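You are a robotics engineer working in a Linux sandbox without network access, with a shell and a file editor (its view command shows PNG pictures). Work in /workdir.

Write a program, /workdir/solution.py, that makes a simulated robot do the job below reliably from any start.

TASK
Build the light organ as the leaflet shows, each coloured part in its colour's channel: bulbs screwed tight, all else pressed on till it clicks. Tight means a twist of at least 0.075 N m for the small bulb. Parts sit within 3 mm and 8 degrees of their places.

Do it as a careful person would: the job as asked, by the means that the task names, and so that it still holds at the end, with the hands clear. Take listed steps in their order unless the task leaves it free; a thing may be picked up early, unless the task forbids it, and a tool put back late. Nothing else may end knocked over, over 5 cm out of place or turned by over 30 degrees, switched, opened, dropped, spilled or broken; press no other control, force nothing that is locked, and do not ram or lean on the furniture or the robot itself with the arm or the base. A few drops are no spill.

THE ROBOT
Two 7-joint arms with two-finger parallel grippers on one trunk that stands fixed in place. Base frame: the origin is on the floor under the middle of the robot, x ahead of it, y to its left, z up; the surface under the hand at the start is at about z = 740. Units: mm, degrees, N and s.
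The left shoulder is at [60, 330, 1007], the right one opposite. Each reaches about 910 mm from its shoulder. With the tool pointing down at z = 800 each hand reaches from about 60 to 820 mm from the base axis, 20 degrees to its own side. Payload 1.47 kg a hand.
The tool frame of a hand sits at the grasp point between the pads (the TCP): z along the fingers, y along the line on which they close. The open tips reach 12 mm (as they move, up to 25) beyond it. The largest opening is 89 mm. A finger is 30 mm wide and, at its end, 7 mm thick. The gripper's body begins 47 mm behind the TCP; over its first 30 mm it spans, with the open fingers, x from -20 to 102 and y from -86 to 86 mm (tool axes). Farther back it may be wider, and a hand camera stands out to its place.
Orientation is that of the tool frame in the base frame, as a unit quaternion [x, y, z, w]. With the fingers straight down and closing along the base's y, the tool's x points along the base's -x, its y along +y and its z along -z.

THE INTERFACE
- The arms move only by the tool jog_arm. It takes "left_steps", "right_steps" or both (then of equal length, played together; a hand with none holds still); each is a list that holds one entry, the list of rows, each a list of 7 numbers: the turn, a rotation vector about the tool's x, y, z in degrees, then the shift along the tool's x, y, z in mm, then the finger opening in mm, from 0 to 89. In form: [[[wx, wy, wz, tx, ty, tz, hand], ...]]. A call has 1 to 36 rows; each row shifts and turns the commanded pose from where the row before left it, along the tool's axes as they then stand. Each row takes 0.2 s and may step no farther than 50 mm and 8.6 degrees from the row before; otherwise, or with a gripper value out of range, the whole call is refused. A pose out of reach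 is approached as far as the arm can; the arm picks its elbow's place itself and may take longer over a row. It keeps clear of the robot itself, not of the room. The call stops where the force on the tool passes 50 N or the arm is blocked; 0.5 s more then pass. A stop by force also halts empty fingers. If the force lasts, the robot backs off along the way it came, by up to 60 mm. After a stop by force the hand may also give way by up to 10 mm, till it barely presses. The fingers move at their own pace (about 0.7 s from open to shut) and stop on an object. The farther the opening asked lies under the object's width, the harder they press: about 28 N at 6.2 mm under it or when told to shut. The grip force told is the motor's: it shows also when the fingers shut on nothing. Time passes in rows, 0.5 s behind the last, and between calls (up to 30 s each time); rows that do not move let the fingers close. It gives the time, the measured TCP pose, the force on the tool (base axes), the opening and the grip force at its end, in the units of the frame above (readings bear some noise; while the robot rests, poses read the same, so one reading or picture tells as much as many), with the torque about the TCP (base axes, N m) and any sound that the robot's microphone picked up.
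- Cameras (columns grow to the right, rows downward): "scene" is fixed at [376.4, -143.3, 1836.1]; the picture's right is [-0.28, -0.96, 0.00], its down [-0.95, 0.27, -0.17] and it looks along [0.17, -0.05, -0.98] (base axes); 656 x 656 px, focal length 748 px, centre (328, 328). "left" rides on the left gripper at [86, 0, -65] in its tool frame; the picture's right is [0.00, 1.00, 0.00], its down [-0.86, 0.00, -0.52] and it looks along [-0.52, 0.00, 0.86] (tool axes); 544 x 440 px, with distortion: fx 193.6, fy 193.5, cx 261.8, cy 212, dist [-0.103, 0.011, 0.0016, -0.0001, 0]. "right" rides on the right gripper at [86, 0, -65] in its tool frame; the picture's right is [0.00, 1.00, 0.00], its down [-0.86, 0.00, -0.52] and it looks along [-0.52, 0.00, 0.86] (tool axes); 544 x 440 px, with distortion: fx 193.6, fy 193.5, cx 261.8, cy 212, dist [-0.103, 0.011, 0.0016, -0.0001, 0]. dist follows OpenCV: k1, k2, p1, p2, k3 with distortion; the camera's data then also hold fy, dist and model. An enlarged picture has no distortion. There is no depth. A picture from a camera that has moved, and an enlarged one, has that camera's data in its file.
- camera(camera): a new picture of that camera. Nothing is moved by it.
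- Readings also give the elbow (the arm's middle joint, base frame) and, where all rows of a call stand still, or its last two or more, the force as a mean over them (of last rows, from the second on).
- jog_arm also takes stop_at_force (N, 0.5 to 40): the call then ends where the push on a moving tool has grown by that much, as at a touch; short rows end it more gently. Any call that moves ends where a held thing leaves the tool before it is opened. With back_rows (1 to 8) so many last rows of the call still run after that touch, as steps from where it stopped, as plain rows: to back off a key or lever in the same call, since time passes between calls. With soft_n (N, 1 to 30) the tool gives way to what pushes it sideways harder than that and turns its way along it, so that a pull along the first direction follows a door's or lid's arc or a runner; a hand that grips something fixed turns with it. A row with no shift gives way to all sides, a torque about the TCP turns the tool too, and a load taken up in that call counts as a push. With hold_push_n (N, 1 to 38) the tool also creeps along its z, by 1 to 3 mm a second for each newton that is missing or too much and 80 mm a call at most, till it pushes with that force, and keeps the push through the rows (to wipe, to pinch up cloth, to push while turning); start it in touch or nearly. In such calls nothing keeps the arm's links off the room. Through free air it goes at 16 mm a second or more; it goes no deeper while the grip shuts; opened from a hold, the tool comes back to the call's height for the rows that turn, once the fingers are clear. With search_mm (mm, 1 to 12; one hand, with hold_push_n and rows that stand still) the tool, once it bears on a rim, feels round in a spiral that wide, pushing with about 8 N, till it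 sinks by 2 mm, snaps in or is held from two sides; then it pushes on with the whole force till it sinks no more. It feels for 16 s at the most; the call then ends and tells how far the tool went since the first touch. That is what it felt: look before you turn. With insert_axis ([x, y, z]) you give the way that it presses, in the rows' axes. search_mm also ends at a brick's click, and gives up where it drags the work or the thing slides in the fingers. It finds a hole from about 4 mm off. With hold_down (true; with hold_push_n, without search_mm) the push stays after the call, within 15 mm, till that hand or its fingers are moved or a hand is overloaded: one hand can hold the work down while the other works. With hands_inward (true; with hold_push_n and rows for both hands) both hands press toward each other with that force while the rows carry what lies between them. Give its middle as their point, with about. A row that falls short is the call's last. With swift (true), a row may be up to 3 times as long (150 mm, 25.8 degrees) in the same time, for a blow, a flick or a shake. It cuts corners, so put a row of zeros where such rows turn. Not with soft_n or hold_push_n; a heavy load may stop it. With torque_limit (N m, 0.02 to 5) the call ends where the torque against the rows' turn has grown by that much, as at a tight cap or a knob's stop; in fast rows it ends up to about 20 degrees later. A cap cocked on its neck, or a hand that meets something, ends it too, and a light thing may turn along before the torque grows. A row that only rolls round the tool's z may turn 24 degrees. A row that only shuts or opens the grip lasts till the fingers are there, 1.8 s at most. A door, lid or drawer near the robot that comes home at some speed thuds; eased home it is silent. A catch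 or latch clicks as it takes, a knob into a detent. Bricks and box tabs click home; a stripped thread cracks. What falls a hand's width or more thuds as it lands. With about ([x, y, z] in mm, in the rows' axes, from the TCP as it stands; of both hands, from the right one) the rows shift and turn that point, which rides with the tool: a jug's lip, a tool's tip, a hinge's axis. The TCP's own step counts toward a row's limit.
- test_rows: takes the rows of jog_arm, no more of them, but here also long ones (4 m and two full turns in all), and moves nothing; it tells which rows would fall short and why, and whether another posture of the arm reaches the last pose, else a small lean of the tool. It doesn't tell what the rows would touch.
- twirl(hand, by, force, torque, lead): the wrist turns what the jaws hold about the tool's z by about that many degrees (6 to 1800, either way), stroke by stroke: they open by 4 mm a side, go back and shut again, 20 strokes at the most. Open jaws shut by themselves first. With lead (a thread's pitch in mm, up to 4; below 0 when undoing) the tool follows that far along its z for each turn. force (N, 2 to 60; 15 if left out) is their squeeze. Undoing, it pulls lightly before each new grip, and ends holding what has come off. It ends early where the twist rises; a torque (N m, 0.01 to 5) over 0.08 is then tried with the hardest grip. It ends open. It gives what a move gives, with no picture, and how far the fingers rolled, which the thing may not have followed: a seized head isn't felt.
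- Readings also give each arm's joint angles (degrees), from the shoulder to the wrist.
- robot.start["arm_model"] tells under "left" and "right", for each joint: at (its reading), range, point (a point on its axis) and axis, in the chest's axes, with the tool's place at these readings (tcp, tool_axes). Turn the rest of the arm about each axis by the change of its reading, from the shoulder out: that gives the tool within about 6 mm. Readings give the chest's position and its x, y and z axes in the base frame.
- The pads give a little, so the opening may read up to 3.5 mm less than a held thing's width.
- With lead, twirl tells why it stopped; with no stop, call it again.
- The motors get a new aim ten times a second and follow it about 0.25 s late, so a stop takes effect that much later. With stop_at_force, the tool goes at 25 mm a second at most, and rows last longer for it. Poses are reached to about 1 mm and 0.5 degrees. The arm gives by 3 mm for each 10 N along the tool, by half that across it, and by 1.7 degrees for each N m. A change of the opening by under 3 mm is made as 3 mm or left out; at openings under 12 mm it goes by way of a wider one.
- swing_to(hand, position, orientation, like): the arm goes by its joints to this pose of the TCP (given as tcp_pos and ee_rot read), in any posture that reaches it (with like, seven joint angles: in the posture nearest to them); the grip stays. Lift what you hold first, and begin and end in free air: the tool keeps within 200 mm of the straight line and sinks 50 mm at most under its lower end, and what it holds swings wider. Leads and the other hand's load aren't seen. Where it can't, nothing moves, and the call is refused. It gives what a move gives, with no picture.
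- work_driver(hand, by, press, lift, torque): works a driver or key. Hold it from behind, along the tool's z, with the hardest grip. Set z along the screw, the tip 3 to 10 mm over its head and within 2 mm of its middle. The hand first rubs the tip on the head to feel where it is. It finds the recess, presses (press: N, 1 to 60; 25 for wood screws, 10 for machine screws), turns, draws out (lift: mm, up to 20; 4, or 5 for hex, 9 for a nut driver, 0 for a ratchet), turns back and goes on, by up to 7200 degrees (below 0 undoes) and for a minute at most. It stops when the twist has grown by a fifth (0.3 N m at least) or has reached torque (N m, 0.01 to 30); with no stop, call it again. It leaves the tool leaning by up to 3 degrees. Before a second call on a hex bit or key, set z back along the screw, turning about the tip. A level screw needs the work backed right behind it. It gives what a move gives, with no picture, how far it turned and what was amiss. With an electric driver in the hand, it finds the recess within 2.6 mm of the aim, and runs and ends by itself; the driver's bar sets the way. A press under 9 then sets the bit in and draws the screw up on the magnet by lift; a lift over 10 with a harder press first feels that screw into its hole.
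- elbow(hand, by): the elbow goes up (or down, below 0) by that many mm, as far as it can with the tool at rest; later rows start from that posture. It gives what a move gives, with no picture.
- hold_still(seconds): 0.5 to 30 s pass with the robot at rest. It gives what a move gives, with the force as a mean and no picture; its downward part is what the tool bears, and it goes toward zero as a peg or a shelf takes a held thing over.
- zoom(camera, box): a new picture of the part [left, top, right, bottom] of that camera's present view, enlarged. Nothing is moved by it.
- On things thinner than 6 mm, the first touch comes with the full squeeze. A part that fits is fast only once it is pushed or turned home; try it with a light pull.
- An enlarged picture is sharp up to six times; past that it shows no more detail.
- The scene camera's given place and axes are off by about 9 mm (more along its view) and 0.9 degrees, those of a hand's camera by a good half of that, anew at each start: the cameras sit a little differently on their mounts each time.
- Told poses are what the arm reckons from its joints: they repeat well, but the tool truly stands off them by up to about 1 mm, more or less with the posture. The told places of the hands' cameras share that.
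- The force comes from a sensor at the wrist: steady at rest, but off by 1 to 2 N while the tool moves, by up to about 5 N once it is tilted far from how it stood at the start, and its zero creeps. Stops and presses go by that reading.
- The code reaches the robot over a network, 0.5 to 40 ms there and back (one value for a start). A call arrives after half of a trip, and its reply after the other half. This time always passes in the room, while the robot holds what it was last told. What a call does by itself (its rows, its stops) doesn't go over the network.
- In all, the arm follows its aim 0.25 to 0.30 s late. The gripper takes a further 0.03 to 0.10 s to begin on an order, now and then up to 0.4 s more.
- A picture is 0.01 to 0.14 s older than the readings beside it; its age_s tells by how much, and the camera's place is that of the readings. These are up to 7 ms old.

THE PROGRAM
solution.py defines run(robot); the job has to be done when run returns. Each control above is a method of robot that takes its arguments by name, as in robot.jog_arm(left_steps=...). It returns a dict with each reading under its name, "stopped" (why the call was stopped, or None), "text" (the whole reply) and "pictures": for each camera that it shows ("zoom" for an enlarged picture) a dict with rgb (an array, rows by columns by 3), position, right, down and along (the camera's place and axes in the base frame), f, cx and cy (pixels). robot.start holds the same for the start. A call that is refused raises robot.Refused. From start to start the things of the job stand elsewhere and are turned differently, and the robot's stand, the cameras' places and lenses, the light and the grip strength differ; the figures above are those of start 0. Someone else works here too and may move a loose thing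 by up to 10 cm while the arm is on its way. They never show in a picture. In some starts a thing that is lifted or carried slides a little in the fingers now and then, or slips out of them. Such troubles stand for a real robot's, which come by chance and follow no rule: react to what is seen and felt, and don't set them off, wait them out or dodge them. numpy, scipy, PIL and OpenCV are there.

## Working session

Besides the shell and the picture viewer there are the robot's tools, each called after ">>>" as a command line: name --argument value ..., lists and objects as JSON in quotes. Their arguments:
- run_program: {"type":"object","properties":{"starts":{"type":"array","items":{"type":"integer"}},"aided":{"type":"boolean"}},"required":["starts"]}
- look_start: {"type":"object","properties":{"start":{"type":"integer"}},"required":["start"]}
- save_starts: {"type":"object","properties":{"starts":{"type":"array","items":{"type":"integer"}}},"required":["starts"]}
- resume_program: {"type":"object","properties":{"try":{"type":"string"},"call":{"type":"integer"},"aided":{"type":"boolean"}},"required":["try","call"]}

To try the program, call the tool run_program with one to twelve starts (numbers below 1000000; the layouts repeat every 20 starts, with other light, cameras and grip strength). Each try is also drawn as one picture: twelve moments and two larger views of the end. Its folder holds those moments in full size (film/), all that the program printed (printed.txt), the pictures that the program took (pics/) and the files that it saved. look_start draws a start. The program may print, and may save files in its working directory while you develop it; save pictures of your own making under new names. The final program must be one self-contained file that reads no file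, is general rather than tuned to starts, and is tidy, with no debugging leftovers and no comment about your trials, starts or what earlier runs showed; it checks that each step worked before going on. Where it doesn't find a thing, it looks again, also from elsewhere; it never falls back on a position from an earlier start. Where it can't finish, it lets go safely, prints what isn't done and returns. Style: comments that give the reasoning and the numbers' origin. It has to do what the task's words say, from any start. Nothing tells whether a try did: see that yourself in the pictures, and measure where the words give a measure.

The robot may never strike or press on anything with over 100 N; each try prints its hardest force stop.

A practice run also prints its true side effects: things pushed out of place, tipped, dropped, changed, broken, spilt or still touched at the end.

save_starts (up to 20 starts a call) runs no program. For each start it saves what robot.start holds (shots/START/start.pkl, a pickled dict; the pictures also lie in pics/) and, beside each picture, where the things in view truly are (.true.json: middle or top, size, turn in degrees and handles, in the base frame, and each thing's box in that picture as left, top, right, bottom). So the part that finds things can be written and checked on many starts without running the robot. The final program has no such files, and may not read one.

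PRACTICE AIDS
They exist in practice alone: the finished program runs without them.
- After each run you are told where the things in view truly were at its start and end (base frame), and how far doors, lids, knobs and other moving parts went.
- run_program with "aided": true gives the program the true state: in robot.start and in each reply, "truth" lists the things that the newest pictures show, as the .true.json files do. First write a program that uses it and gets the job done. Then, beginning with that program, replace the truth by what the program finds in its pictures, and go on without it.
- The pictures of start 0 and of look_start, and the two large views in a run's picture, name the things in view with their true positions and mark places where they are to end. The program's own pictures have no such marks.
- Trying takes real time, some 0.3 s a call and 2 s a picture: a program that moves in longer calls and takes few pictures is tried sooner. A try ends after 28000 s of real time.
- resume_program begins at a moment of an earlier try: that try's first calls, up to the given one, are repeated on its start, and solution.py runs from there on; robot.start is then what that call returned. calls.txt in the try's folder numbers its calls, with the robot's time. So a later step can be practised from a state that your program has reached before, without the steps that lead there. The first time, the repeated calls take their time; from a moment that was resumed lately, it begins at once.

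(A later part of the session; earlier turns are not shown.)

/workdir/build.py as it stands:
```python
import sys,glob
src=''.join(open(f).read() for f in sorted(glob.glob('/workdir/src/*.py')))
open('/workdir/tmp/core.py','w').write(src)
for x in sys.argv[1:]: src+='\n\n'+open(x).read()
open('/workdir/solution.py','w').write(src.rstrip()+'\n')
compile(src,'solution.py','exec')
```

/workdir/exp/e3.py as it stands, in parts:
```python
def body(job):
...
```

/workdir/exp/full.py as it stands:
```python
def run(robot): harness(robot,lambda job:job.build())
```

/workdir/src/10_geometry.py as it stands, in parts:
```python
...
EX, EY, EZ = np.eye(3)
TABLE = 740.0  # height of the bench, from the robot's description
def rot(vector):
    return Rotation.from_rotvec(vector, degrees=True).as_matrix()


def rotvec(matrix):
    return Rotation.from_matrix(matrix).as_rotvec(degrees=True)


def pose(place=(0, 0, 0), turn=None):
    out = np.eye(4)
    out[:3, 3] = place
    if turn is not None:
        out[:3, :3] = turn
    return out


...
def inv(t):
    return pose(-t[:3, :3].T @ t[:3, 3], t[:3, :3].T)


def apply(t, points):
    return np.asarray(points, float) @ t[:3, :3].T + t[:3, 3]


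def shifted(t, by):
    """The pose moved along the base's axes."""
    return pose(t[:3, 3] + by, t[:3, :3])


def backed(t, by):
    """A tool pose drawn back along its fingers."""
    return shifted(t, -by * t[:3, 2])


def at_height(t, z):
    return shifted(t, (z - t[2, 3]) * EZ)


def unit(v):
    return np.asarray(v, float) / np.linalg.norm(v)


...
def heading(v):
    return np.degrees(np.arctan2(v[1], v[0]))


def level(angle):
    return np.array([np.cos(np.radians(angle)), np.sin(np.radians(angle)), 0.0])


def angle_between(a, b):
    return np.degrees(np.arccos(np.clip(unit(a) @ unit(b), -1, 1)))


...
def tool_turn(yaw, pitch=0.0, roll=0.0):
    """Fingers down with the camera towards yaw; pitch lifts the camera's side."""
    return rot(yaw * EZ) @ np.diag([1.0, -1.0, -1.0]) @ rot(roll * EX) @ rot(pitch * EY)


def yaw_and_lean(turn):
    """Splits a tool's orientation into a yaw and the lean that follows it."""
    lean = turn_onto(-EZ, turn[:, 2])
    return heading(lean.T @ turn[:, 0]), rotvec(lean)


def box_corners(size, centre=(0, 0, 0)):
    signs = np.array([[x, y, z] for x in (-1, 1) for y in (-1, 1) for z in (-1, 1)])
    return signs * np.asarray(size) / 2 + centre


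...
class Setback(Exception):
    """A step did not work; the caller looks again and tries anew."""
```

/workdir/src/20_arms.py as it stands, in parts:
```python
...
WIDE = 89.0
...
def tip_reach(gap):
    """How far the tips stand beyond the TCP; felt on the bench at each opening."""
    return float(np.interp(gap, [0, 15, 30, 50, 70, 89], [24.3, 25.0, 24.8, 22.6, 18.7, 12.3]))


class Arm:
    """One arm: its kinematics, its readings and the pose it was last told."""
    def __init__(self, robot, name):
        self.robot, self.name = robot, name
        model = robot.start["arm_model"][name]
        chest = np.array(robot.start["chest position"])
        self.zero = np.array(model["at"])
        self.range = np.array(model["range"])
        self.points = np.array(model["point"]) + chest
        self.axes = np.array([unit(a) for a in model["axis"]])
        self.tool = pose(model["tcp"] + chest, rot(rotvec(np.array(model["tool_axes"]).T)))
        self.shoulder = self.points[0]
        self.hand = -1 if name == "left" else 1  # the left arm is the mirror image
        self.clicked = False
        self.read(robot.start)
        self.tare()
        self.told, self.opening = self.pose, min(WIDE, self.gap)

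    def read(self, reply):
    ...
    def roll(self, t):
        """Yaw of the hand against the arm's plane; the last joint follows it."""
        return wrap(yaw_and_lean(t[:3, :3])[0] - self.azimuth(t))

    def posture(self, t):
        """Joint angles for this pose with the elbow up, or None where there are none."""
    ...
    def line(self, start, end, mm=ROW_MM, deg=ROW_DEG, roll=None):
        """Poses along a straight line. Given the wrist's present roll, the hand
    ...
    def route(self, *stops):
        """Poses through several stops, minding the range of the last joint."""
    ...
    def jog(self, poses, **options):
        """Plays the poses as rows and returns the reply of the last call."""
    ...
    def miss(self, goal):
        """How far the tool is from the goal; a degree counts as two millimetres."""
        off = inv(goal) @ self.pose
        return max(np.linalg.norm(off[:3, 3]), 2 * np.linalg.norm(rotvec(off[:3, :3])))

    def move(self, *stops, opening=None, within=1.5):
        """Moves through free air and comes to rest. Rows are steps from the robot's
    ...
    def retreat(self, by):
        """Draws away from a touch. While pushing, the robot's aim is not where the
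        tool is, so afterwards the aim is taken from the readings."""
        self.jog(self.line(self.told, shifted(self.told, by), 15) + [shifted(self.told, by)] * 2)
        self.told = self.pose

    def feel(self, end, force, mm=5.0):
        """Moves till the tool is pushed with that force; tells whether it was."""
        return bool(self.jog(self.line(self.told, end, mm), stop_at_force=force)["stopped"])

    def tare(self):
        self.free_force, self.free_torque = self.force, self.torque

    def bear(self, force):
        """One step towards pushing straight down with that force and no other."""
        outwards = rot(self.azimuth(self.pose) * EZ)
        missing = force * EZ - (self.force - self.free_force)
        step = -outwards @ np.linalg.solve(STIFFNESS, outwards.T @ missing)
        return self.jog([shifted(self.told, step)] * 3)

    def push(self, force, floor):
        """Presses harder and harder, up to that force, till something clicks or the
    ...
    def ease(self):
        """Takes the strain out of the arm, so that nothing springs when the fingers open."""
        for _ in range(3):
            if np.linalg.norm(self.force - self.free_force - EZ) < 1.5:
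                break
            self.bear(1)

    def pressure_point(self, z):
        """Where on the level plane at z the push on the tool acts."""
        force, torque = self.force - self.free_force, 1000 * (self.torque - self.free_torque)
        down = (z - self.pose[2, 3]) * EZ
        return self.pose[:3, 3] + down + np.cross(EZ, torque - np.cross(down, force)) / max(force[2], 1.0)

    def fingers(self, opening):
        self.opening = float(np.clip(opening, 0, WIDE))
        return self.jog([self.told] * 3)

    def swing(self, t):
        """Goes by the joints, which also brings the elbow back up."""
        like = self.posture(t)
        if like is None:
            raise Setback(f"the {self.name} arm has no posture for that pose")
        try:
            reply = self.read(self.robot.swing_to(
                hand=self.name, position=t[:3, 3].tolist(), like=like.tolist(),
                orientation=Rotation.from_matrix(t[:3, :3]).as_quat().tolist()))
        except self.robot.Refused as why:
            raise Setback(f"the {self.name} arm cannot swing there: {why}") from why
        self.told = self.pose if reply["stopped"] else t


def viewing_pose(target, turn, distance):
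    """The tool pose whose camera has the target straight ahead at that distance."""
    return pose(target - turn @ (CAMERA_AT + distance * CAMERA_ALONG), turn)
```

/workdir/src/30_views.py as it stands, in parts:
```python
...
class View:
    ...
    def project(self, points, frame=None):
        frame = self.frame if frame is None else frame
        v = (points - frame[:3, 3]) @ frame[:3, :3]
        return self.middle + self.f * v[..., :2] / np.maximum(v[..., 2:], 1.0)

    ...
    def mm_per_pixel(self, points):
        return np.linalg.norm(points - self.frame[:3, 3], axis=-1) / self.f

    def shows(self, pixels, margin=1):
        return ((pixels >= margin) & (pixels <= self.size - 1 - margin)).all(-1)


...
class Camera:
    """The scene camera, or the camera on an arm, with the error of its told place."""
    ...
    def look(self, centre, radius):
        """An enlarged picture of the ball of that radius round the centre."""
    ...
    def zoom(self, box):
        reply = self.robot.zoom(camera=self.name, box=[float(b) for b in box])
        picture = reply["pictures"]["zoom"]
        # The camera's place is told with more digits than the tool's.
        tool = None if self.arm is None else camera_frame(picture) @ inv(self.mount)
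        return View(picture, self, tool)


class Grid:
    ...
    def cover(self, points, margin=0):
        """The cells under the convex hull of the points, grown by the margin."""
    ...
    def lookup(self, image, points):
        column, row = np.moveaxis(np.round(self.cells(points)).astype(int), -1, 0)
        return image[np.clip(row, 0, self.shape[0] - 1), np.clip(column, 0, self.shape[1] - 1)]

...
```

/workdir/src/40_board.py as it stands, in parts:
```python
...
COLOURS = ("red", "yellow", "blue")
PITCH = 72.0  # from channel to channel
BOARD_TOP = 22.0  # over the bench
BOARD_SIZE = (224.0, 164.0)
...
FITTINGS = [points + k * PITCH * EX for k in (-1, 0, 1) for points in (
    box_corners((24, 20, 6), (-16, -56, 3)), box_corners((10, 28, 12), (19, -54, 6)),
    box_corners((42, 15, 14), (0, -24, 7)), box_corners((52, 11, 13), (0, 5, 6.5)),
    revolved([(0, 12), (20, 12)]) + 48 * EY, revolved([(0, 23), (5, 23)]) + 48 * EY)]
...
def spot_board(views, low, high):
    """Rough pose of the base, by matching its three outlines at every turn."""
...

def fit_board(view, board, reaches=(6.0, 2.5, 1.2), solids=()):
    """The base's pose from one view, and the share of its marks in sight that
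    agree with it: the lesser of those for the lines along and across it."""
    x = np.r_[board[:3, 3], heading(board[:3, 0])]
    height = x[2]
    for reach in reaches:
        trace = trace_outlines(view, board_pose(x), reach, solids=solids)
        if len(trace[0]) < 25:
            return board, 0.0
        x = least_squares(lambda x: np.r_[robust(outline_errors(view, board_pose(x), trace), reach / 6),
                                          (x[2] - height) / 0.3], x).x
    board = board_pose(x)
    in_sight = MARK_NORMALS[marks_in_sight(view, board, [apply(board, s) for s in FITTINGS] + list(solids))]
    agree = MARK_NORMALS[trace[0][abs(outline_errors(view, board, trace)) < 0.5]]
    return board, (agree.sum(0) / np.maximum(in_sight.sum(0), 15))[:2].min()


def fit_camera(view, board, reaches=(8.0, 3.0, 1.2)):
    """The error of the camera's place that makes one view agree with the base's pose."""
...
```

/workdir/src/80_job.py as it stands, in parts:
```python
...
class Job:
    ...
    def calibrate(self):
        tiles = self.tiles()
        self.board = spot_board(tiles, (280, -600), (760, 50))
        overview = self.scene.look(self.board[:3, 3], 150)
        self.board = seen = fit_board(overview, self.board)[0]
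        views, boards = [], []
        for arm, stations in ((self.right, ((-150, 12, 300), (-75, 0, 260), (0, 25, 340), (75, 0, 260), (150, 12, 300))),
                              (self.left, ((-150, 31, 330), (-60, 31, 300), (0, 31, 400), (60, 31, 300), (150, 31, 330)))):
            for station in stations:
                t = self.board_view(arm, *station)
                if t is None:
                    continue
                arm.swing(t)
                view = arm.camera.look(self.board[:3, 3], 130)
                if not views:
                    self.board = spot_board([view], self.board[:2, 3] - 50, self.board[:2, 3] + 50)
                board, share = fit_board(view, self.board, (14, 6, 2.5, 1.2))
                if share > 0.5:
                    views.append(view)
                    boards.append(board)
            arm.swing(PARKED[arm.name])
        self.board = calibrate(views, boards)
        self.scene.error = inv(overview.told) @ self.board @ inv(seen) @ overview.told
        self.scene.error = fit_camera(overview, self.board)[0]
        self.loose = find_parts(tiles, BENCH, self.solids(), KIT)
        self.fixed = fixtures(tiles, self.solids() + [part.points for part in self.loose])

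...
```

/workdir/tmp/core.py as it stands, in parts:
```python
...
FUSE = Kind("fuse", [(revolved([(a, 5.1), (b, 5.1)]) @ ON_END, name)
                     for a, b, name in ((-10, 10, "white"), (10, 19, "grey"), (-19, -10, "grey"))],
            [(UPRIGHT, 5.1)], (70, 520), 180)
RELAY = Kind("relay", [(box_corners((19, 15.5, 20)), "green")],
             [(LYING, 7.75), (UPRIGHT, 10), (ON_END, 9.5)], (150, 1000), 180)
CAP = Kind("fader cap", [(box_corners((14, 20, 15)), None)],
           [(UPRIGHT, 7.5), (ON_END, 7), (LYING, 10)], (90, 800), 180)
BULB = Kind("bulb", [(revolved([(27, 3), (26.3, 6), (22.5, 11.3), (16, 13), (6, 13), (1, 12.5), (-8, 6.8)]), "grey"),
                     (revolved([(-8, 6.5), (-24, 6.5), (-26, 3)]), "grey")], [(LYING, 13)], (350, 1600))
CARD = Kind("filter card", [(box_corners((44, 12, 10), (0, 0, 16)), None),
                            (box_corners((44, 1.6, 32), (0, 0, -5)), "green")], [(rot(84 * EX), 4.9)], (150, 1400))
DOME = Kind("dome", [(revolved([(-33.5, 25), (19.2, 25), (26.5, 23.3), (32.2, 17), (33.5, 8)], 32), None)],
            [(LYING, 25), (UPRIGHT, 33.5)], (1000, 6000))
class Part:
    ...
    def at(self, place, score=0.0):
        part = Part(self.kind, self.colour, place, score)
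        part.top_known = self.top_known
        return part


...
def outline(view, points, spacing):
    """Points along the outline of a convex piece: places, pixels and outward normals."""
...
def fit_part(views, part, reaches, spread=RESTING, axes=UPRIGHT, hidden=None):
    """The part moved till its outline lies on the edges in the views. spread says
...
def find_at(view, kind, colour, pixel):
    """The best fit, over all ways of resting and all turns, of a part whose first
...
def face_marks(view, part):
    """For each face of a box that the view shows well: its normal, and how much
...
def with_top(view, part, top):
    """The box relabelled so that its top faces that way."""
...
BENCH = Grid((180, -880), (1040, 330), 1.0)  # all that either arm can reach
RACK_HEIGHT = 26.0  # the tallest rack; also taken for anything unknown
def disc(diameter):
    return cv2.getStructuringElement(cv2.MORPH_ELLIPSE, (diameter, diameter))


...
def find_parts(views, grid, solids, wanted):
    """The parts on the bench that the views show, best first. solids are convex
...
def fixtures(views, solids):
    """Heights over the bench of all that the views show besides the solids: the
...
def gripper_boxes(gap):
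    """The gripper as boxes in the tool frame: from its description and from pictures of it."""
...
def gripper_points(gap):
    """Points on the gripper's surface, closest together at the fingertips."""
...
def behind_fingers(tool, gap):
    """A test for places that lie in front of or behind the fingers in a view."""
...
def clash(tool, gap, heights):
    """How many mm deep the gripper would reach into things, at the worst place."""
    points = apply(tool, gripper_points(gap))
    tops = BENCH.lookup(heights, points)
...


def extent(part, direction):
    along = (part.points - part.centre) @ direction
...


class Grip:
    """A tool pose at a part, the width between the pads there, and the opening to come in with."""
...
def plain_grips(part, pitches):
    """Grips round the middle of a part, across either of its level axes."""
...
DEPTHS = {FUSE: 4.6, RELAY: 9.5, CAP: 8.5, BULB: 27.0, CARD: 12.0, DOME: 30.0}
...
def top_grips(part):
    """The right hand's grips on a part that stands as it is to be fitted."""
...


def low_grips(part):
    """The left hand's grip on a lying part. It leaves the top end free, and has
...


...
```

View /workdir/tmp/a.png

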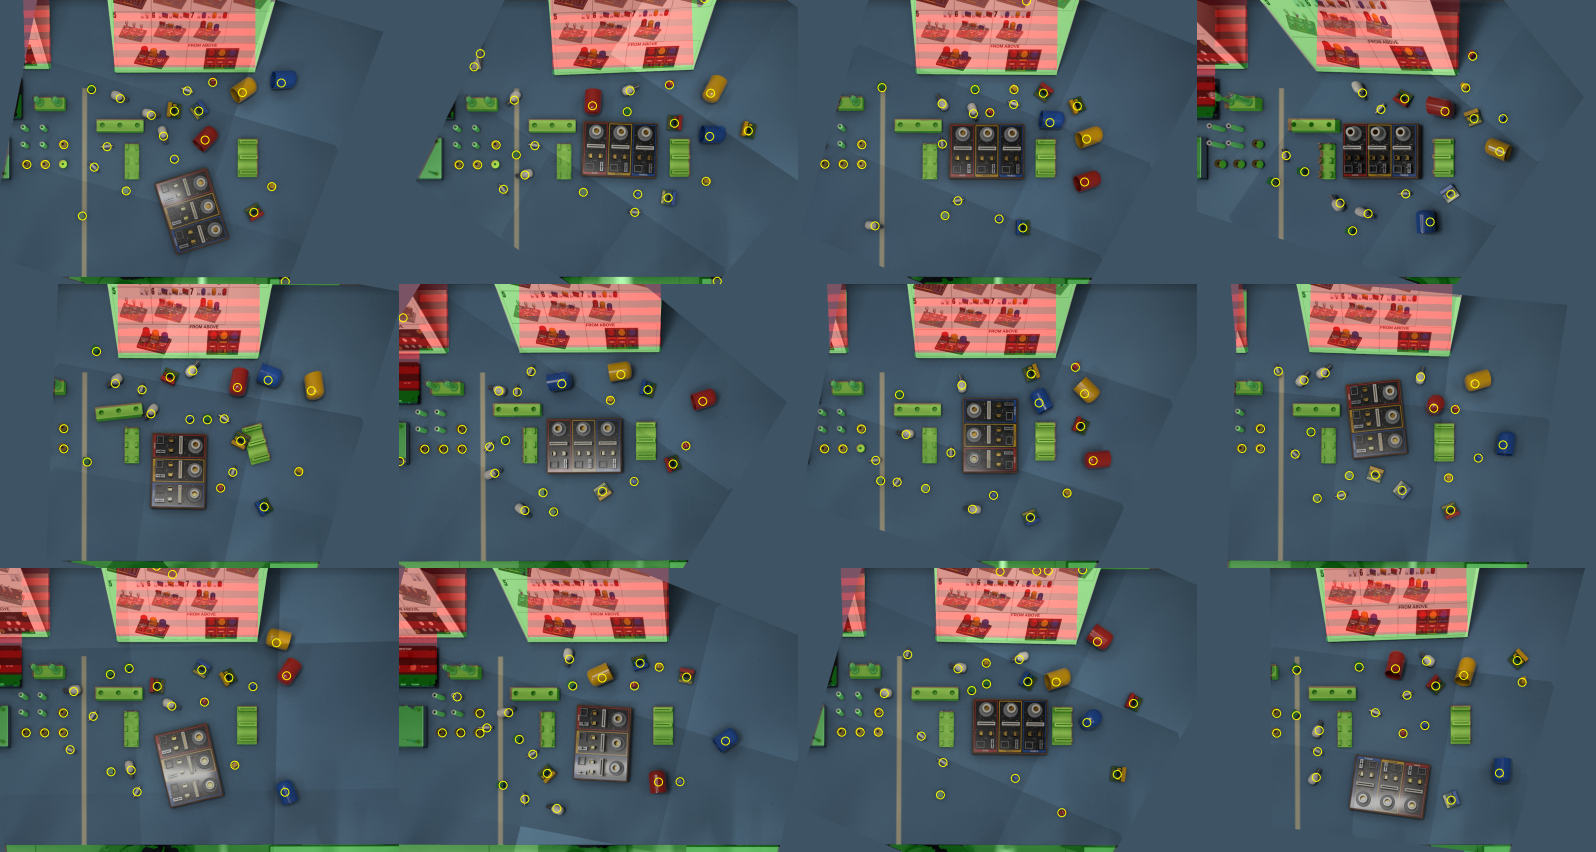

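```bash
cd /workdir; rm src/80_job.py; cat > src/80_workplace.py <<'E'
# --------------------------------------------------------------------------
# Finding things
# --------------------------------------------------------------------------

KIT = [(FUSE, None), (RELAY, None), (BULB, None)] + [(kind, c) for kind in (CAP, CARD, DOME) for c in COLOURS]

# Out of the scene camera's view of the bench.
PARKED = {"left": pose([230, 620, 960], tool_turn(60)), "right": pose([120, -660, 960], tool_turn(-80))}


class Workplace:
    """The robot's arms and cameras, and what is known of the things on the bench."""

    def __init__(self, robot):
        self.left, self.right = self.arms = Arm(robot, "left"), Arm(robot, "right")
        self.scene = Camera(robot, "scene")
        self.cameras = {arm: Camera(robot, arm.name, arm) for arm in self.arms}
        self.board = None  # the pose of the base
        self.fixed = None  # heights of what is no part of the kit
        self.loose = []  # the parts on the bench
        self.fitted = []  # the parts at home, in the base's frame
        self.shunned = []  # places where something only looked like a part

    def tiles(self):
        """The whole scene in nine enlarged pictures, with the arms out of the way."""
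        for arm in self.arms:
            if arm.miss(PARKED[arm.name]) > 10:
                arm.swing(PARKED[arm.name])
        step = (self.scene.size[0] - 20) / 3
        return [self.scene.zoom([i * step, j * step, (i + 1) * step + 20, (j + 1) * step + 20])
                for i in range(3) for j in range(3)]

    def board_view(self, arm, roll, pitch, distance):
        """A pose from which the arm's camera sees the base, leaning out as far as it must."""
        centre = self.board[:3, 3]
        azimuth = heading(centre - arm.shoulder)
        for lean in range(0, 60, 10):
            t = viewing_pose(centre, rot(-lean * level(azimuth + 90)) @ tool_turn(azimuth + roll, pitch), distance)
            if arm.posture(t) is not None:
                return t
        return None

    def calibrate(self):
        """Finds the base, takes out the errors of the cameras' places, and maps the bench."""
        tiles = self.tiles()
        self.board = spot_board(tiles, (280, -600), (760, 50))
        overview = self.scene.look(self.board[:3, 3], 150)
        self.board = seen = fit_board(overview, self.board)[0]
        views, boards = [], []
        for arm, stations in ((self.right, ((-150, 12, 300), (-75, 0, 260), (0, 25, 340), (75, 0, 260), (150, 12, 300))),
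                              (self.left, ((-150, 31, 330), (-60, 31, 300), (0, 31, 400), (60, 31, 300), (150, 31, 330)))):
            for station in stations:
                t = self.board_view(arm, *station)
                if t is None:
                    continue
                arm.swing(t)
                view = self.cameras[arm].look(self.board[:3, 3], 130)
                if not views:
                    self.board = spot_board([view], self.board[:2, 3] - 50, self.board[:2, 3] + 50)
                board, share = fit_board(view, self.board, (14, 6, 2.5, 1.2), rise=10)
                log('  cal', arm.name, station[0], share)  #D
                if share > 0.4:
                    views.append(view)
                    boards.append(board)
            arm.swing(PARKED[arm.name])
        self.board = calibrate(views, boards)
        self.scene.error = inv(overview.told) @ self.board @ inv(seen) @ overview.told
        self.scene.error = fit_camera(overview, self.board)[0]
        self.loose = find_parts(tiles, BENCH, self.solids(), KIT)
        self.fixed = fixtures(tiles, self.solids() + [part.points for part in self.loose])
        log('  board', self.board[:3, 3], heading(self.board[:3, 0]))  #D

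    def fitted_solids(self):
        return [apply(self.board, part.points) for part in self.fitted]

    def solids(self):
        """The base with all that is on it, as convex point sets."""
        plinth = box_corners((*BOARD_SIZE, BOARD_TOP), (0, 0, -BOARD_TOP / 2))
        return [apply(self.board, points) for points in [plinth] + FITTINGS] + self.fitted_solids()

    def heights(self, without=None):
        """How high things stand over each cell of the bench."""
        heights = self.fixed.copy()
        for points in self.solids() + [part.points for part in self.loose if part is not without]:
            np.maximum(heights, points[:, 2].max() - TABLE, out=heights, where=BENCH.cover(points, 1))
        return heights

    def survey(self):
        """Looks over the whole bench anew."""
        tiles = self.tiles()
        board, share = fit_board(self.scene.look(self.board[:3, 3], 150), self.board, solids=self.fitted_solids())
        if share < 0.4:
            board = spot_board(tiles, self.board[:2, 3] - 130, self.board[:2, 3] + 130)
            board, share = fit_board(self.scene.look(board[:3, 3], 150), board)
        log('  survey', share, board[:3, 3] - self.board[:3, 3])  #D
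        if share > 0.3:
            self.board = at_height(board, self.board[2, 3])
        self.loose = find_parts(tiles, BENCH, self.solids(), KIT)

    def candidate(self, kind, colour):
        """The loose part that is most surely of the kind wanted."""
        parts = [part for part in self.loose if part.kind is kind and part.colour == colour
                 and BENCH.lookup(self.fixed, part.centre) <= RACK_HEIGHT
                 and all(np.linalg.norm(part.centre - place) > 10 for place in self.shunned)]
        if not parts:
            raise Setback("it is nowhere to be seen")
        return max(parts, key=lambda part: part.score)

    def look_at(self, arm, part):
        """Takes the part's pose from close by."""
        view = self.cameras[arm].look(part.centre, part.kind.radius + 15)
        hidden = behind_fingers(view.tool, arm.gap)
        fit = fit_part([view], part, (6, 4, 2, 1.5), hidden=hidden)
        piece = apply(part.pose, part.kind.pieces[0][0].mean(0))
        other = find_at(view, part.kind, part.colour, view.project(piece))
        if other.score > fit.score + 0.1:
            fit = other
        note(self, "look", [view], fit)  #D
        if fit.score < 0.4:
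            raise Setback("it is not where it was")
        part.pose, part.score, part.top_known = fit.pose, fit.score, fit.top_known
        return view

    def look_at_board(self, place):
        """Takes the base's pose anew with the right hand's camera, as it slides
        easily. Tells how far that moves the place."""
        arm = self.right
        view = self.cameras[arm].look(place, 110)
        solids = self.fitted_solids() + [apply(view.tool, box_corners(high - low, (high + low) / 2))
                                         for low, high in gripper_boxes(arm.gap)[3:]]
        if arm.load is not None:
            solids.append(apply(view.tool, arm.load.points))
        board, share = fit_board(view, self.board, solids=solids)
        if share < 0.6:
            board, share = max((board, share), fit_board(view, self.board, (14, 6, 2.5, 1.2), solids), key=lambda fit: fit[1])
        moved = apply(board @ inv(self.board), place) - place
        log('  board', share, self.board[:3, :3].T @ moved, heading(board[:3, 0]) - heading(self.board[:3, 0]))  #D
        if share < 0.3:
            raise Setback("the base is not where it was")
        self.board = at_height(board, self.board[2, 3])
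        return np.linalg.norm(moved)

    def look_at_load(self, holder, viewer):
        """Where the held part is in the fingers, as it can slide and turn between the pads."""
        load = holder.load
        view = self.cameras[viewer].look(apply(holder.pose, load.centre), load.kind.radius + 15)
        tool = view.tool if viewer is holder else holder.pose
        # A hand's own camera looks between its fingers and cannot tell how far off the part is.
        spread = (0.6, 0.2, 0.6, 0.5, 1, 0.5) if viewer is holder else (3, 0.4, 3, 0.4, 5, 0.4)
        hidden = behind_fingers(tool, holder.gap)

        def fit_from(x, z, tilt):
            guess = load.at(tool @ pose(load.centre + [x, 0, z], rot(tilt * EY) @ load.pose[:3, :3]))
            fit = fit_part([view], guess, (4, 3, 2, 1.5), spread, tool[:3, :3], hidden)
            return fit.score - 0.005 * np.hypot(x, z) - 0.002 * abs(tilt), fit

        fits = [fit_from(0, 0, 0)]
        if fits[0][0] < 0.8 and viewer is holder:
            fits += [fit_from(s, s, 0) for s in (-7, -3.5, 3.5, 7)]
        elif fits[0][0] < 0.8:
            fits += [fit_from(x, z, tilt) for x in (-6, 0, 6) for z in (-6, 0, 6, 12) for tilt in (-15, 0, 15)]
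        fit = max(fits, key=lambda fit: fit[0])[1]
        note(self, "load", [view], fit)  #D
        fit = fit.at(inv(tool) @ fit.pose, fit.score)
        log('  load', holder.name[0], 'by', viewer.name[0], fit.score, fit.centre - load.centre, rotvec(fit.pose[:3, :3] @ load.pose[:3, :3].T))  #D
        return fit


E
cat > src/85_hands.py <<'E'
# --------------------------------------------------------------------------
# Getting a part into the right hand, its top towards the wrist
# --------------------------------------------------------------------------

WAITING = {"left": pose([330, 330, 930], tool_turn(0)), "right": pose([330, -520, 930], tool_turn(-30))}
MEETING = np.array([400.0, 20.0, 850.0])  # where a part goes from hand to hand
PASSING = unit([0, 1, -1])  # there, the way from the part's top to its foot
HOVER = 70.0  # from here the hand camera sees the place of a grip, 30 degrees from above


class Hands(Workplace):
    def travel(self, arm, goal, opening=None):
        """Up, across and down, 25 mm over everything and over a dome that may have been moved."""
        points = gripper_points(max(arm.gap, opening or 0))[::5]
        if arm.load is not None:
            points = np.vstack([points, arm.load.points])
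        heights = np.maximum(cv2.dilate(self.heights(), disc(31)), 50)
        way = [arm.told] + arm.route(goal)
        halfway = [t for a, b in zip(way, way[1:]) for t in (a, arm.line(a, b, 1e3, 1e3, halves=True))] + [goal]
        low = np.array([(TABLE + 25 + BENCH.lookup(heights, swept) - swept[:, 2]).max() + t[2, 3]
                        for t in halfway for swept in [apply(t, points)]])
        low = np.array([max(low[max(0, 2 * k - 2):2 * k + 3].max(), t[2, 3]) for k, t in enumerate(way)])
        low = np.minimum(np.maximum.accumulate(low), np.maximum.accumulate(low[::-1])[::-1])  # no dips
        arm.move(*[at_height(t, z) for t, z in zip(way, low)], goal, opening=opening)

    def make_way(self, arm):
        """Takes the other arm out of this one's way."""
        other = self.left if arm is self.right else self.right
        if other.hand * other.told[1, 3] > other.hand * WAITING[other.name][1, 3] + 5:
            self.travel(other, WAITING[other.name])

    def reachable(self, arm, tool, lift=HOVER + 40):
        """Whether the arm gets there and to that height over it, clear of the leaflet."""
        if abs(arm.roll(tool)) > 160 or any(arm.posture(shifted(tool, up * EZ)) is None for up in {lift, 0}):
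            return False
        points = apply(tool, gripper_points(WIDE)[::3])
        near = [BENCH.lookup(self.fixed, points + 18 * level(a)) for a in (0, 90, -90)]
        return not ((np.max(near, 0) > RACK_HEIGHT) & (TABLE + np.max(near, 0) > points[:, 2] + 15)).any()

    def find_top(self, part):
        """Looks at a relay or a cap from one side after another till its print shows."""
        blank = []
        for turn in (45, 225, 135, 315, 0, 180, 90, 270):
            sides = [s * axis for axis in part.pose[:3, :3].T if abs(axis[2]) < 0.5 for s in (1, -1)]
            unseen = [side for side in sides if not any(side @ normal > 0.7 for normal in blank)]
            t = pose(part.centre + 75 * EZ, tool_turn(heading(sides[0]) + turn))
            t = shifted(t, 15 * t[:3, 0])
            arms = [arm for arm in self.arms if self.reachable(arm, t, 40)]
            if not arms or not any(side @ t[:3, 0] > 0.5 for side in unseen):
                continue
            arm = arms[-1] if part.kind is CAP else arms[0]
            self.make_way(arm)
            self.travel(arm, t, 70)
            if self.read_top(self.look_at(arm, part), part, blank):
                return

    def read_top(self, view, part, blank):
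        """Turns the part's frame so that its top is where the view shows print, or
        underneath if all other faces are blank. Tells whether the top is known."""
        marks = face_marks(view, part)
        top, mark = max(marks, key=lambda face: face[1])
        blank += [normal for normal, _ in marks]
        log('  marks', [(n.round().astype(int).tolist(), round(float(m), 2)) for n, m in marks])  #D
        if mark < 0.3:
            faces = [s * axis for axis in part.pose[:3, :3].T for s in (1, -1) if s * axis[2] > -0.5]
            if not all(any(face @ normal > 0.7 for normal in blank) for face in faces):
                return False
            top = -EZ
        part.pose, part.top_known = with_top(view, part, top).pose, True
        return True

    def final_grip(self, part, heights, roll=160):
        """The arm and the grip with which the part can be taken as it lies, or None."""
        if part.pose[2, 2] < -0.9:
            return None
        arm, grips = (self.right, top_grips(part)) if part.pose[2, 2] > 0.9 else (self.left, low_grips(part))
        for grip in sorted(grips, key=lambda grip: abs(arm.roll(grip.tool)) - 10 * grip.width):
            if abs(arm.roll(grip.tool)) < roll and clash(grip.tool, grip.opening, heights) == 0 \
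                    and self.reachable(arm, grip.tool):
                return arm, grip
        return None

    def hover(self, arm, part, grip):
        self.make_way(arm)
        self.travel(arm, shifted(grip.tool, HOVER * EZ), max(grip.opening, 45))
        self.look_at(arm, part)

    def grasp(self, arm, part, grip):
        """From the hover down onto the part, and up with it."""
        arm.move(shifted(grip.tool, (HOVER - 10) * EZ), opening=grip.opening, within=0.8)
        if arm.feel(grip.tool, 6):
            log('  touched', arm.pose[2, 3] - grip.tool[2, 3])  #D
            if arm.pose[2, 3] > grip.tool[2, 3] + 3:
                raise Setback("the fingers met something on their way down")
            arm.retreat(0.8 * EZ)
        arm.fingers(0)
        if abs(arm.gap - grip.width) > 3:
            raise Setback(f"the fingers closed to {arm.gap} mm instead of {grip.width:.0f}")
        arm.load, arm.rest = part.at(inv(arm.pose) @ part.pose), grip.tool[:3, :3]
        self.loose.remove(part)
        arm.move(shifted(grip.tool, HOVER * EZ))

    def lay_down(self, arm, suits=None):
        """Sets what the arm holds on a free place, if possible one that suits."""
        heights, load = self.heights(), arm.load
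        room = cv2.distanceTransform((heights == 0).astype(np.uint8), cv2.DIST_L2, 3)
        spots = [np.array([x, y, TABLE]) for x in range(320, 660, 20) for y in range(-460, 160, 20)]
        spots.sort(key=lambda spot: np.linalg.norm(spot[:2] - [430, -20]) / 20 - min(BENCH.lookup(room, spot), 70))
        lowest = np.vstack([load.points, gripper_points(arm.gap)]) @ arm.rest[2]
        for spot in spots[:80]:
            for yaw in sorted(range(-180, 180, 30), key=abs):
                turn = rot(yaw * EZ) @ arm.rest
                tool = pose(spot - np.r_[turn[:2] @ load.centre, lowest.min()], turn)
                there = load.at(tool @ load.pose, 0.9)
                if clash(shifted(tool, EZ), arm.gap + 12, heights) == 0 and self.reachable(arm, tool) \
                        and (suits is None or suits(there, heights)):
                    self.make_way(arm)
                    self.travel(arm, shifted(tool, 20 * EZ))
                    if arm.feel(tool, 5, 3):
                        arm.retreat(0.5 * EZ)
                    arm.load = None
                    arm.fingers(arm.gap + 12)
                    self.loose.append(there)
                    arm.move(shifted(tool, HOVER * EZ))
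                    return there
        if suits is None:
            raise Setback("there is no free place on the bench")
        return self.lay_down(arm)

    def fetch(self, part):
        """Takes a part that lies too far away, hemmed in or badly turned with any
        grip, and lays it in the middle, where both hands can get at it."""
        def best(arms):
            heights, options = self.heights(part), []
            for grip in plain_grips(part, (0, 10, -10, 20, -20, 30, -30, 40, 50)):
                cost = clash(grip.tool, grip.opening, heights) + angle_between(grip.tool[:3, 2], -EZ) / 20 + grip.width / 40
                options += [(cost + abs(arm.roll(grip.tool)) / 500, arm, grip) for arm in arms]
            for _, arm, grip in sorted(options, key=lambda option: option[0]):
                if self.reachable(arm, grip.tool):
                    return arm, grip
            raise Setback("it is out of reach")

        arm, grip = best(self.arms)
        self.hover(arm, part, grip)
        grip = best([arm])[1]
        if not np.allclose(grip.tool[:3, :3], arm.told[:3, :3], atol=0.3):
            self.hover(arm, part, grip)
            grip = best([arm])[1]
        log('  fetch', arm.name, angle_between(grip.tool[:3, 2], -EZ), 'clash', clash(grip.tool, grip.opening, self.heights(part)))  #D
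        self.grasp(arm, part, grip)
        return self.lay_down(arm, lambda there, heights: not there.top_known or self.final_grip(there, heights, 120))

    def take(self, part):
        """Ends with the part in the right hand, its top towards the wrist."""
        for _ in range(4):
            if not part.top_known:
                self.find_top(part)
            plan = part.top_known and self.final_grip(part, self.heights(part))
            if plan:
                arm, grip = plan
                self.hover(arm, part, grip)
                plan = part.top_known and self.final_grip(part, self.heights(part), 165)
                if plan and plan[0] is arm:
                    if not np.allclose(plan[1].tool[:3, :3], arm.told[:3, :3], atol=0.3):
                        continue
                    self.grasp(arm, part, plan[1])
                    if arm is self.left:
                        self.hand_over()
                    return
            part = self.fetch(part)
        raise Setback("it does not come to lie so that it can be taken")

    def hand_over(self):
        """The hands meet at a right angle, so the right one gets the part from its top end."""
        left, right = self.left, self.right
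        giving = np.column_stack([PASSING, EX, np.cross(PASSING, EX)])
        self.travel(left, pose(MEETING - giving @ left.load.centre, giving))

        def taking():
            held = left.load.at(left.pose @ left.load.pose)
            along = -held.pose[:3, 2]
            side = unit(EX - along * along[0])
            width = np.ptp(extent(held, np.cross(along, side)))
            depth = 5.5 if held.kind is CAP else DEPTHS[held.kind]
            place = held.centre + along * (depth - held.kind.size[2] / 2 - tip_reach(width))
            return held, Grip(pose(place, np.column_stack([side, np.cross(along, side), along])), width, 6)

        held, grip = taking()
        self.travel(right, backed(grip.tool, DEPTHS[held.kind] + 25), grip.opening)
        fit = self.look_at_load(left, right)
        if fit.score > 0.4:
            left.load = fit
        held, grip = taking()
        right.move(backed(grip.tool, DEPTHS[held.kind] + 6))
        if right.feel(grip.tool, 6):
            raise Setback("the hands met in the hand-over")
        right.fingers(0)
        if abs(right.gap - grip.width) > 3:
            raise Setback("the right hand did not get hold of it")
        left.load, right.load, right.rest = None, held.at(inv(right.pose) @ held.pose), tool_turn(0)
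        right.load.pose[1, 3] = 0  # the fingers centre it
        left.fingers(left.gap + 12)
        left.move(backed(left.told, 50))

    def gauge(self):
        """Measures the right hand's load at the meeting place: the left camera sees
        it from beside a finger, and the right one from between the fingers."""
        left, right = self.left, self.right
        if np.linalg.norm(apply(right.pose, right.load.centre) - MEETING) > 25:
            showing = np.column_stack([EX, np.cross(PASSING, EX), PASSING])
            self.make_way(right)
            self.travel(right, pose(MEETING - showing @ right.load.centre, showing))
        self.travel(left, pose(MEETING + [0, 80, 80], tool_turn(90)))
        for viewer in (left, right):
            fit = self.look_at_load(right, viewer)
            if fit.score > 0.4:
                right.load = fit
        right.load.pose[1, 3] = 0


E
cat > src/90_job.py <<'E'
# --------------------------------------------------------------------------
# Fitting the parts
# --------------------------------------------------------------------------

class Seat:
    """Where a kind of part goes, in the frame of the middle channel. The heights
    are those of the part's middle, felt with the arm: at home, in the seat's
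    mouth before the click, and on the rim when it has missed by a little."""

    def __init__(self, x, y, home, mouth, rim):
        self.x, self.y, self.home, self.mouth, self.rim = x, y, home, mouth, rim


# In the order of the leaflet's steps.
SEATS = {FUSE: Seat(0, -24, 11.0, 14.0, 17.5), RELAY: Seat(-16, -56, 10.2, 11.4, 16.0),
         CAP: Seat(19, -54, 17.7, 19.0, 26.5), BULB: Seat(0, 48, 29.5, 36.0, 46.0),
         CARD: Seat(0, 5, 24.1, 28.8, 34.0), DOME: Seat(0, 48, 33.6, 35.0, 38.2)}

HELD_PUSH = 20.0  # parts begin to slide in the fingers at 25 N
FULL_PUSH = 48.0  # push fits take up to 45 N, and a move stops at 50 N
TIGHT = 0.1  # N m; a third more than the task asks, for what the wrist feels besides
THREAD = 2.7  # a bulb sinks by this much in a turn


class Job(Hands):
    def seat(self, kind, channel):
        seat = SEATS[kind]
        return self.board @ pose([seat.x + (channel - 1) * PITCH, seat.y, seat.home])

    def tool_at(self, channel, height):
        """The right hand's pose with its load's middle at that height over the seat."""
        right, load = self.right, self.right.load
        place = at_height(self.seat(load.kind, channel), self.board[2, 3] + height)
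        turns = np.array([0.0, 180.0])
        if load.kind in (BULB, DOME):  # round; the fingers go between the neighbours
            turns += heading(self.board[:3, 0]) - heading((place @ inv(load.pose))[:3, 1]) + 90
        return min((place @ pose(turn=rot(turn * EZ)) @ inv(load.pose) for turn in turns),
                   key=lambda tool: abs(right.roll(tool)))

    def load_height(self):
        return apply(self.right.pose, self.right.load.centre)[2] - self.board[2, 3]

    def approach(self, channel):
        """Brings the load to just over its seat. Tells whether it is held as it was."""
        right, kind = self.right, self.right.load.kind
        self.make_way(right)
        self.travel(right, self.tool_at(channel, SEATS[kind].rim + 60))
        if self.look_at_board(self.seat(kind, channel)[:3, 3]) > 3:
            self.travel(right, self.tool_at(channel, SEATS[kind].rim + 60))
        if right.feel(self.tool_at(channel, SEATS[kind].rim + 15), 5):
            raise Setback("it met something over its seat")
        right.move(right.told)
        self.look_at_board(self.seat(kind, channel)[:3, 3])
        fit = self.look_at_load(right, right)
        return fit.score < 0.3 or np.linalg.norm(fit.centre - right.load.centre) < (4 if kind is FUSE else 1.5)

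    def touch_down(self, channel, aside=0.0):
        """Lowers the load onto its seat and presses lightly. Tells whether it is in the mouth."""
        right, seat = self.right, SEATS[self.right.load.kind]
        right.move(shifted(self.tool_at(channel, seat.rim + 3.5), aside), within=0.7)
        right.tare()
        where(self, 'over', channel)  #D
        right.feel(shifted(right.told, (seat.mouth - seat.rim - 6) * EZ), 3, 2)
        where(self, 'touch', channel)  #D
        right.push(7, self.tool_at(channel, seat.home)[2, 3])
        where(self, 'light', channel)  #D
        return self.in_mouth()

    def in_mouth(self):
        seat = SEATS[self.right.load.kind]
        return self.right.clicked or self.load_height() < min((seat.mouth + seat.rim) / 2, seat.mouth + 3)

    def enter(self, channel):
        """Sets the load into the mouth of its seat; tells whether it went in."""
        right = self.right
        right.clicked = False
        if self.touch_down(channel):
            return True
        if right.load.kind is not FUSE:
            right.ease()
            right.jog([right.told] * 3, hold_push_n=10, search_mm=3)
            where(self, 'search', channel)  #D
            right.jog([right.told] * 3)
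            return self.in_mouth()
        # The clips lead a fuse in sideways, but it can land on an end plate. The
        # push then acts at that end, and it is set down again towards the other.
        along, aside = self.board[:3, 0], 0.0
        for _ in range(6):
            end = (right.pressure_point(self.board[2, 3] + 12) - apply(right.pose, right.load.centre)) @ along
            log('   end', end)  #D
            aside -= 0.7 * np.sign(end)
            right.ease()
            right.retreat(4 * EZ)
            if self.touch_down(channel, aside * along):
                return True
        return False

    def insert(self, channel):
        """Gets the load into its seat's mouth, measuring it anew before each try."""
        right = self.right
        for _ in range(3):
            if right.load.kind is not FUSE:
                self.gauge()
            if self.approach(channel):
                if self.enter(channel):
                    return
                right.ease()
                right.retreat(40 * EZ)
            log('  AGAIN')  #D
            if right.load.kind is FUSE:
                break
        raise Setback("it does not go into its seat")

    def let_go(self):
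        right = self.right
        right.ease()
        right.load = None
        right.fingers(right.gap + 8)

    def press(self, part, force):
        """Presses on the part's top with the shut fingertips. Tells how far it then is from home."""
        right = self.right
        yaw = yaw_and_lean(right.told[:3, :3])[0]
        top = pose(np.r_[part.centre[:2], part.points[:, 2].max() + tip_reach(0)], tool_turn(yaw))
        right.fingers(0)
        right.move(shifted(top, 14 * EZ))
        right.tare()
        right.feel(shifted(top, -2 * EZ), 2, 2)
        before = right.pose[2, 3] - top[2, 3]  #D
        got = right.push(force, top[2, 3] - 2) if force else 0
        if force and not right.clicked:
            right.bear(force + 8)
        height = right.pose[2, 3] - top[2, 3]
        log('   press', before, '->', height, 'at', got, right.clicked, right.force - right.free_force)  #D
        right.ease()
        right.retreat(40 * EZ)
        return height

    def screw_in(self, channel):
        right = self.right
        part = right.load.at(self.seat(BULB, channel))
        where(self, 'mouth', channel)  #D
        self.let_go()
        for _ in range(4):
            reply = right.twirl(by=1800, force=20, torque=TIGHT, lead=THREAD)
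            log('   twirl', reply.get("fingers rolled"), reply["stopped"], reply.get("heard"))  #D
            if "twist" in str(reply["stopped"]):
                break
        right.retreat(45 * EZ)
        if abs(self.press(part, 0)) > 2:
            log('  BULB HIGH')  #D

    def press_on(self, channel):
        right = self.right
        part = right.load.at(self.seat(right.load.kind, channel))
        if part.kind is not FUSE:
            got = right.push(HELD_PUSH, self.tool_at(channel, SEATS[part.kind].home - 2)[2, 3])
            right.ease()
            where(self, f'held {got:.0f} {right.clicked}', channel)  #D
        self.let_go()
        right.retreat(45 * EZ)
        self.press(part, FULL_PUSH)
        if not right.clicked:
            log('  NO SNAP')  #D

    def fit(self, kind, channel):
        colour = None if (kind, None) in KIT else COLOURS[channel]
        self.take(self.candidate(kind, colour))
        part = self.right.load
        self.insert(channel)
        if kind is BULB:
            self.screw_in(channel)
        else:
            self.press_on(channel)
        note(self, "done", [self.cameras[self.right].look(self.seat(kind, channel)[:3, 3], kind.radius + 15)], part.at(self.seat(kind, channel)))  #D
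        self.fitted.append(part.at(inv(self.board) @ self.seat(kind, channel)))

    def recover(self):
        """After a setback: hands clear and empty, and a fresh look at the bench."""
        for arm in self.arms:
            arm.told = arm.pose
            if arm.gap < 3:
                arm.load = None
        for arm in self.arms[::-1]:
            if arm.load is None:
                arm.fingers(arm.gap + 12)
            arm.retreat(-50 * arm.told[:3, 2])
        for arm in self.arms:
            if arm.load is not None:
                self.lay_down(arm)
            self.travel(arm, WAITING[arm.name])
        self.survey()

    def build(self):
        if self.board is None:
            self.calibrate()
        for kind, channel in [(kind, channel) for kind in SEATS for channel in range(3)][len(self.fitted):]:
            for _ in range(5):
                checkpoint(self, f'{kind.name} {channel}')  #D
                try:
                    self.fit(kind, channel)
                    break
                except Setback as why:
                    log('  SETBACK', why)  #D
                    self.recover()
        self.tiles()


def run(robot):
    Job(robot).build()
E
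python3 - <<'E'
def sub(f,a,b,n=1):
    s=open(f).read(); assert s.count(a)>=1,(f,a); open(f,'w').write(s.replace(a,b) if n==0 else s.replace(a,b,n))
A='/workdir/src/20_arms.py'
sub(A,"        self.clicked = False\n        self.read(robot.start)","""        self.clicked = False  # whether a click was heard since this was last cleared
        self.load = None  # the part in the fingers, in the tool frame
        self.rest = None  # how the tool is turned when the load can be set down
        self.read(robot.start)""")
sub(A,"    def swing(self, t):",'''    def twirl(self, **options):
        reply = self.read(self.robot.twirl(hand=self.name, **options))
        self.told, self.opening = self.pose, self.gap
        return reply

    def swing(self, t):''')
H='/workdir/src/85_hands.py'
sub(H,'''        way = [arm.told] + arm.route(goal)
        halfway = [t for a, b in zip(way, way[1:]) for t in (a, arm.line(a, b, 1e3, 1e3, halves=True))] + [goal]
        low = np.array([(TABLE + 25 + BENCH.lookup(heights, swept) - swept[:, 2]).max() + t[2, 3]
                        for t in halfway for swept in [apply(t, points)]])
        low = np.array([max(low[max(0, 2 * k - 2):2 * k + 3].max(), t[2, 3]) for k, t in enumerate(way)])
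''','''        way = [arm.told] + arm.route(goal)
        swept = np.array([apply(t, points) for t in way])
        rise = (TABLE + 25 + BENCH.lookup(heights, swept) - swept[..., 2]).max(1)
        low = np.array([t[2, 3] for t in way]) + np.maximum(rise, 0)
''')
sub(H,'''        arm.move(*[at_height(t, z) for t, z in zip(way, low)], goal, opening=opening)''','''        low = [max(low[max(0, k - 1):k + 2]) if 0 < k < len(way) - 1 else z for k, z in enumerate(low)]
        arm.move(*[at_height(t, z) for t, z in zip(way, low)], goal, opening=opening)''')
B='/workdir/src/40_board.py'
sub(B,"def fit_board(view, board, reaches=(6.0, 2.5, 1.2), solids=()):","def fit_board(view, board, reaches=(6.0, 2.5, 1.2), solids=(), rise=0.3):")
sub(B,"(x[2] - height) / 0.3]","(x[2] - height) / rise]")
sub(B,'''agree with it: the lesser of those for the lines along and across it."""''','''agree with it: the lesser of those for the lines along and across it. rise
    is how far the base may seem to be above or below its height."""''')
sub('/workdir/src/80_workplace.py',"fit_board(overview, self.board)[0]","fit_board(overview, self.board, rise=10)[0]")
sub('/workdir/src/80_workplace.py',"self.board = seen = fit_board","self.board = seen = fit_board")
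E
cat > exp/h.py <<'E'
import pickle,time,sys,traceback,re,zlib,io,os
class Rec:
    def __init__(s,robot): s.r=robot; s.start=robot.start; s.Refused=robot.Refused; s.n=0; s.truth=None; s.t=0
    def __getattr__(s,n):
        def f(**k):
            r=getattr(s.r,n)(**k); s.n+=1; s.t=r.get('time',s.t)
            if 'truth' in r: s.truth=r['truth']
            st=r.get('stopped')
            if st and not any(x in st for x in ('as much as was asked','it sank and','twist at the wrist')): print(f"  [{s.n} {n} t={s.t}]",st[:200])
            if r.get('heard') and 'snap' not in str(r['heard']): print(f"  [{s.n} heard]",r['heard'])
            return r
        return f
NOTES=[]; REC=[None]
def fmt(x):
    if isinstance(x,(float,np.floating)): return f'{x:.2f}'.rstrip('0').rstrip('.')
    if isinstance(x,np.ndarray): return '['+' '.join(f'{v:.1f}' for v in x.ravel())+']'
    return str(x)
def log(*a): print(*map(fmt,a),f'@{REC[0].n}')
def dev_draw(v,part,n=300,r=None):
    p=v.project(part.centre); k=(r or part.kind.radius*1.2+12)/v.mm_per_pixel(part.centre)
    u=np.linspace(-k,k,n); P=np.stack(np.meshgrid(u,u),-1)+p
    im=cv2.remap(v.rgb,P[...,0].astype(np.float32),P[...,1].astype(np.float32),cv2.INTER_CUBIC)*1.2
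    for pts,_ in part.kind.pieces:
        pl,px,nn=outline(v,apply(part.pose,pts),part.kind.radius/8)
        for q in (px-p+k)/(2*k)*(n-1): cv2.circle(im,(int(round(q[0])),int(round(q[1]))),1,(255,0,255),-1)
    return im
def note(self,tag,views,part,r=None):
    for v in views:
        im=dev_draw(v,part,r=r); cv2.putText(im,f"{REC[0].n} {tag} {v.camera.name[0]} {part.score:.2f}",(2,14),0,0.5,(255,255,255))
        cv2.imwrite(f'n{REC[0].n:04d}.jpg',np.clip(im,0,255).astype(np.uint8)[...,::-1])
        NOTES.append(dict(tag=tag,n=REC[0].n,score=part.score,cam=v.camera.name,rgb=cv2.imencode('.jpg',np.clip(v.rgb,0,255).astype(np.uint8),[cv2.IMWRITE_JPEG_QUALITY,97,cv2.IMWRITE_JPEG_SAMPLING_FACTOR,0x111111])[1],frame=v.frame,f=v.f,middle=v.middle,tool=v.tool,kind=part.kind.name,colour=part.colour,pose=part.pose,
            tools={a.name:(a.pose,a.gap) for a in self.arms},board=self.board,truth=REC[0].truth))
def where(self,tag,ch):
    R=self.right; p=inv(self.seat(R.load.kind,ch))@R.pose@R.load.pose
    log('  ',tag,p[:2,3],self.load_height(),R.force-R.free_force)
class Pk(pickle.Pickler):
    def persistent_id(s,o):
        if isinstance(o,Kind): return ('K',o.name)
        if isinstance(o,Rec): return ('R',)
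        if isinstance(o,type) and globals().get(o.__name__) is o and o.__name__!='Rotation': return ('C',o.__name__)
class Up(pickle.Unpickler):
    def persistent_load(s,p):
        return {k.name:k for k in SEATS}[p[1]] if p[0]=='K' else REC[0] if p[0]=='R' else globals()[p[1]]
def checkpoint(self,tag):
    log(tag,f't={REC[0].t}'); b=io.BytesIO(); Pk(b).dump(self); open(f'state{REC[0].n}.z','wb').write(zlib.compress(b.getvalue(),1))
def harness(robot,body,state=None):
    out=sys.stdout; sys.stdout=open('log.txt','w',1); np.set_printoptions(suppress=True,precision=2,linewidth=200)
    REC[0]=Rec(robot)
    try:
        if state:
            job=Up(io.BytesIO(zlib.decompress(open(state,'rb').read()))).load(); REC[0].n=int(re.findall(r'state(\d+)',state)[0])
        else: job=Job(REC[0])
        body(job)
    except Exception: traceback.print_exc(file=sys.stdout)
    log('END',f't={REC[0].t}')
    pickle.dump(NOTES,open('notes.pkl','wb')); sys.stdout=out
E
python3 build.py exp/h.py exp/full.py; grep -n "def route" -A16 src/20_arms.py | head -30
```

```text
109:    def route(self, *stops):
110-        """Poses through several stops, minding the range of the last joint."""
111-        guess = -self.hand * self.joints[6]
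112-        roll = guess + wrap(self.roll(self.told) - guess)
113-        poses = [self.told]
114-        for stop in stops:
115-            if np.allclose(stop[:3, :3], poses[-1][:3, :3], atol=0.05) and \
116-                    np.linalg.norm(stop[:2, 3] - poses[-1][:2, 3]) < 60:
117-                poses += self.line(poses[-1], stop)
118-            else:
119-                poses += self.line(poses[-1], stop, roll=roll)
120-                roll = self.roll(stop)
121-        return poses[1:]
122-
123-    def rows(self, poses):
124-        rows, last = [], self.told
125-        for t in poses:
```

```bash
cd /workdir; sed -i 's/heading((place @ inv(load.pose))\[:3, 1\]) + 90/heading((place @ inv(load.pose))[:3, 1])/' src/90_job.py; python3 build.py exp/h.py exp/full.py; python3 -m pyflakes solution.py 2>&1 | head
```

```text
python3.13: No module named pyflakes
```

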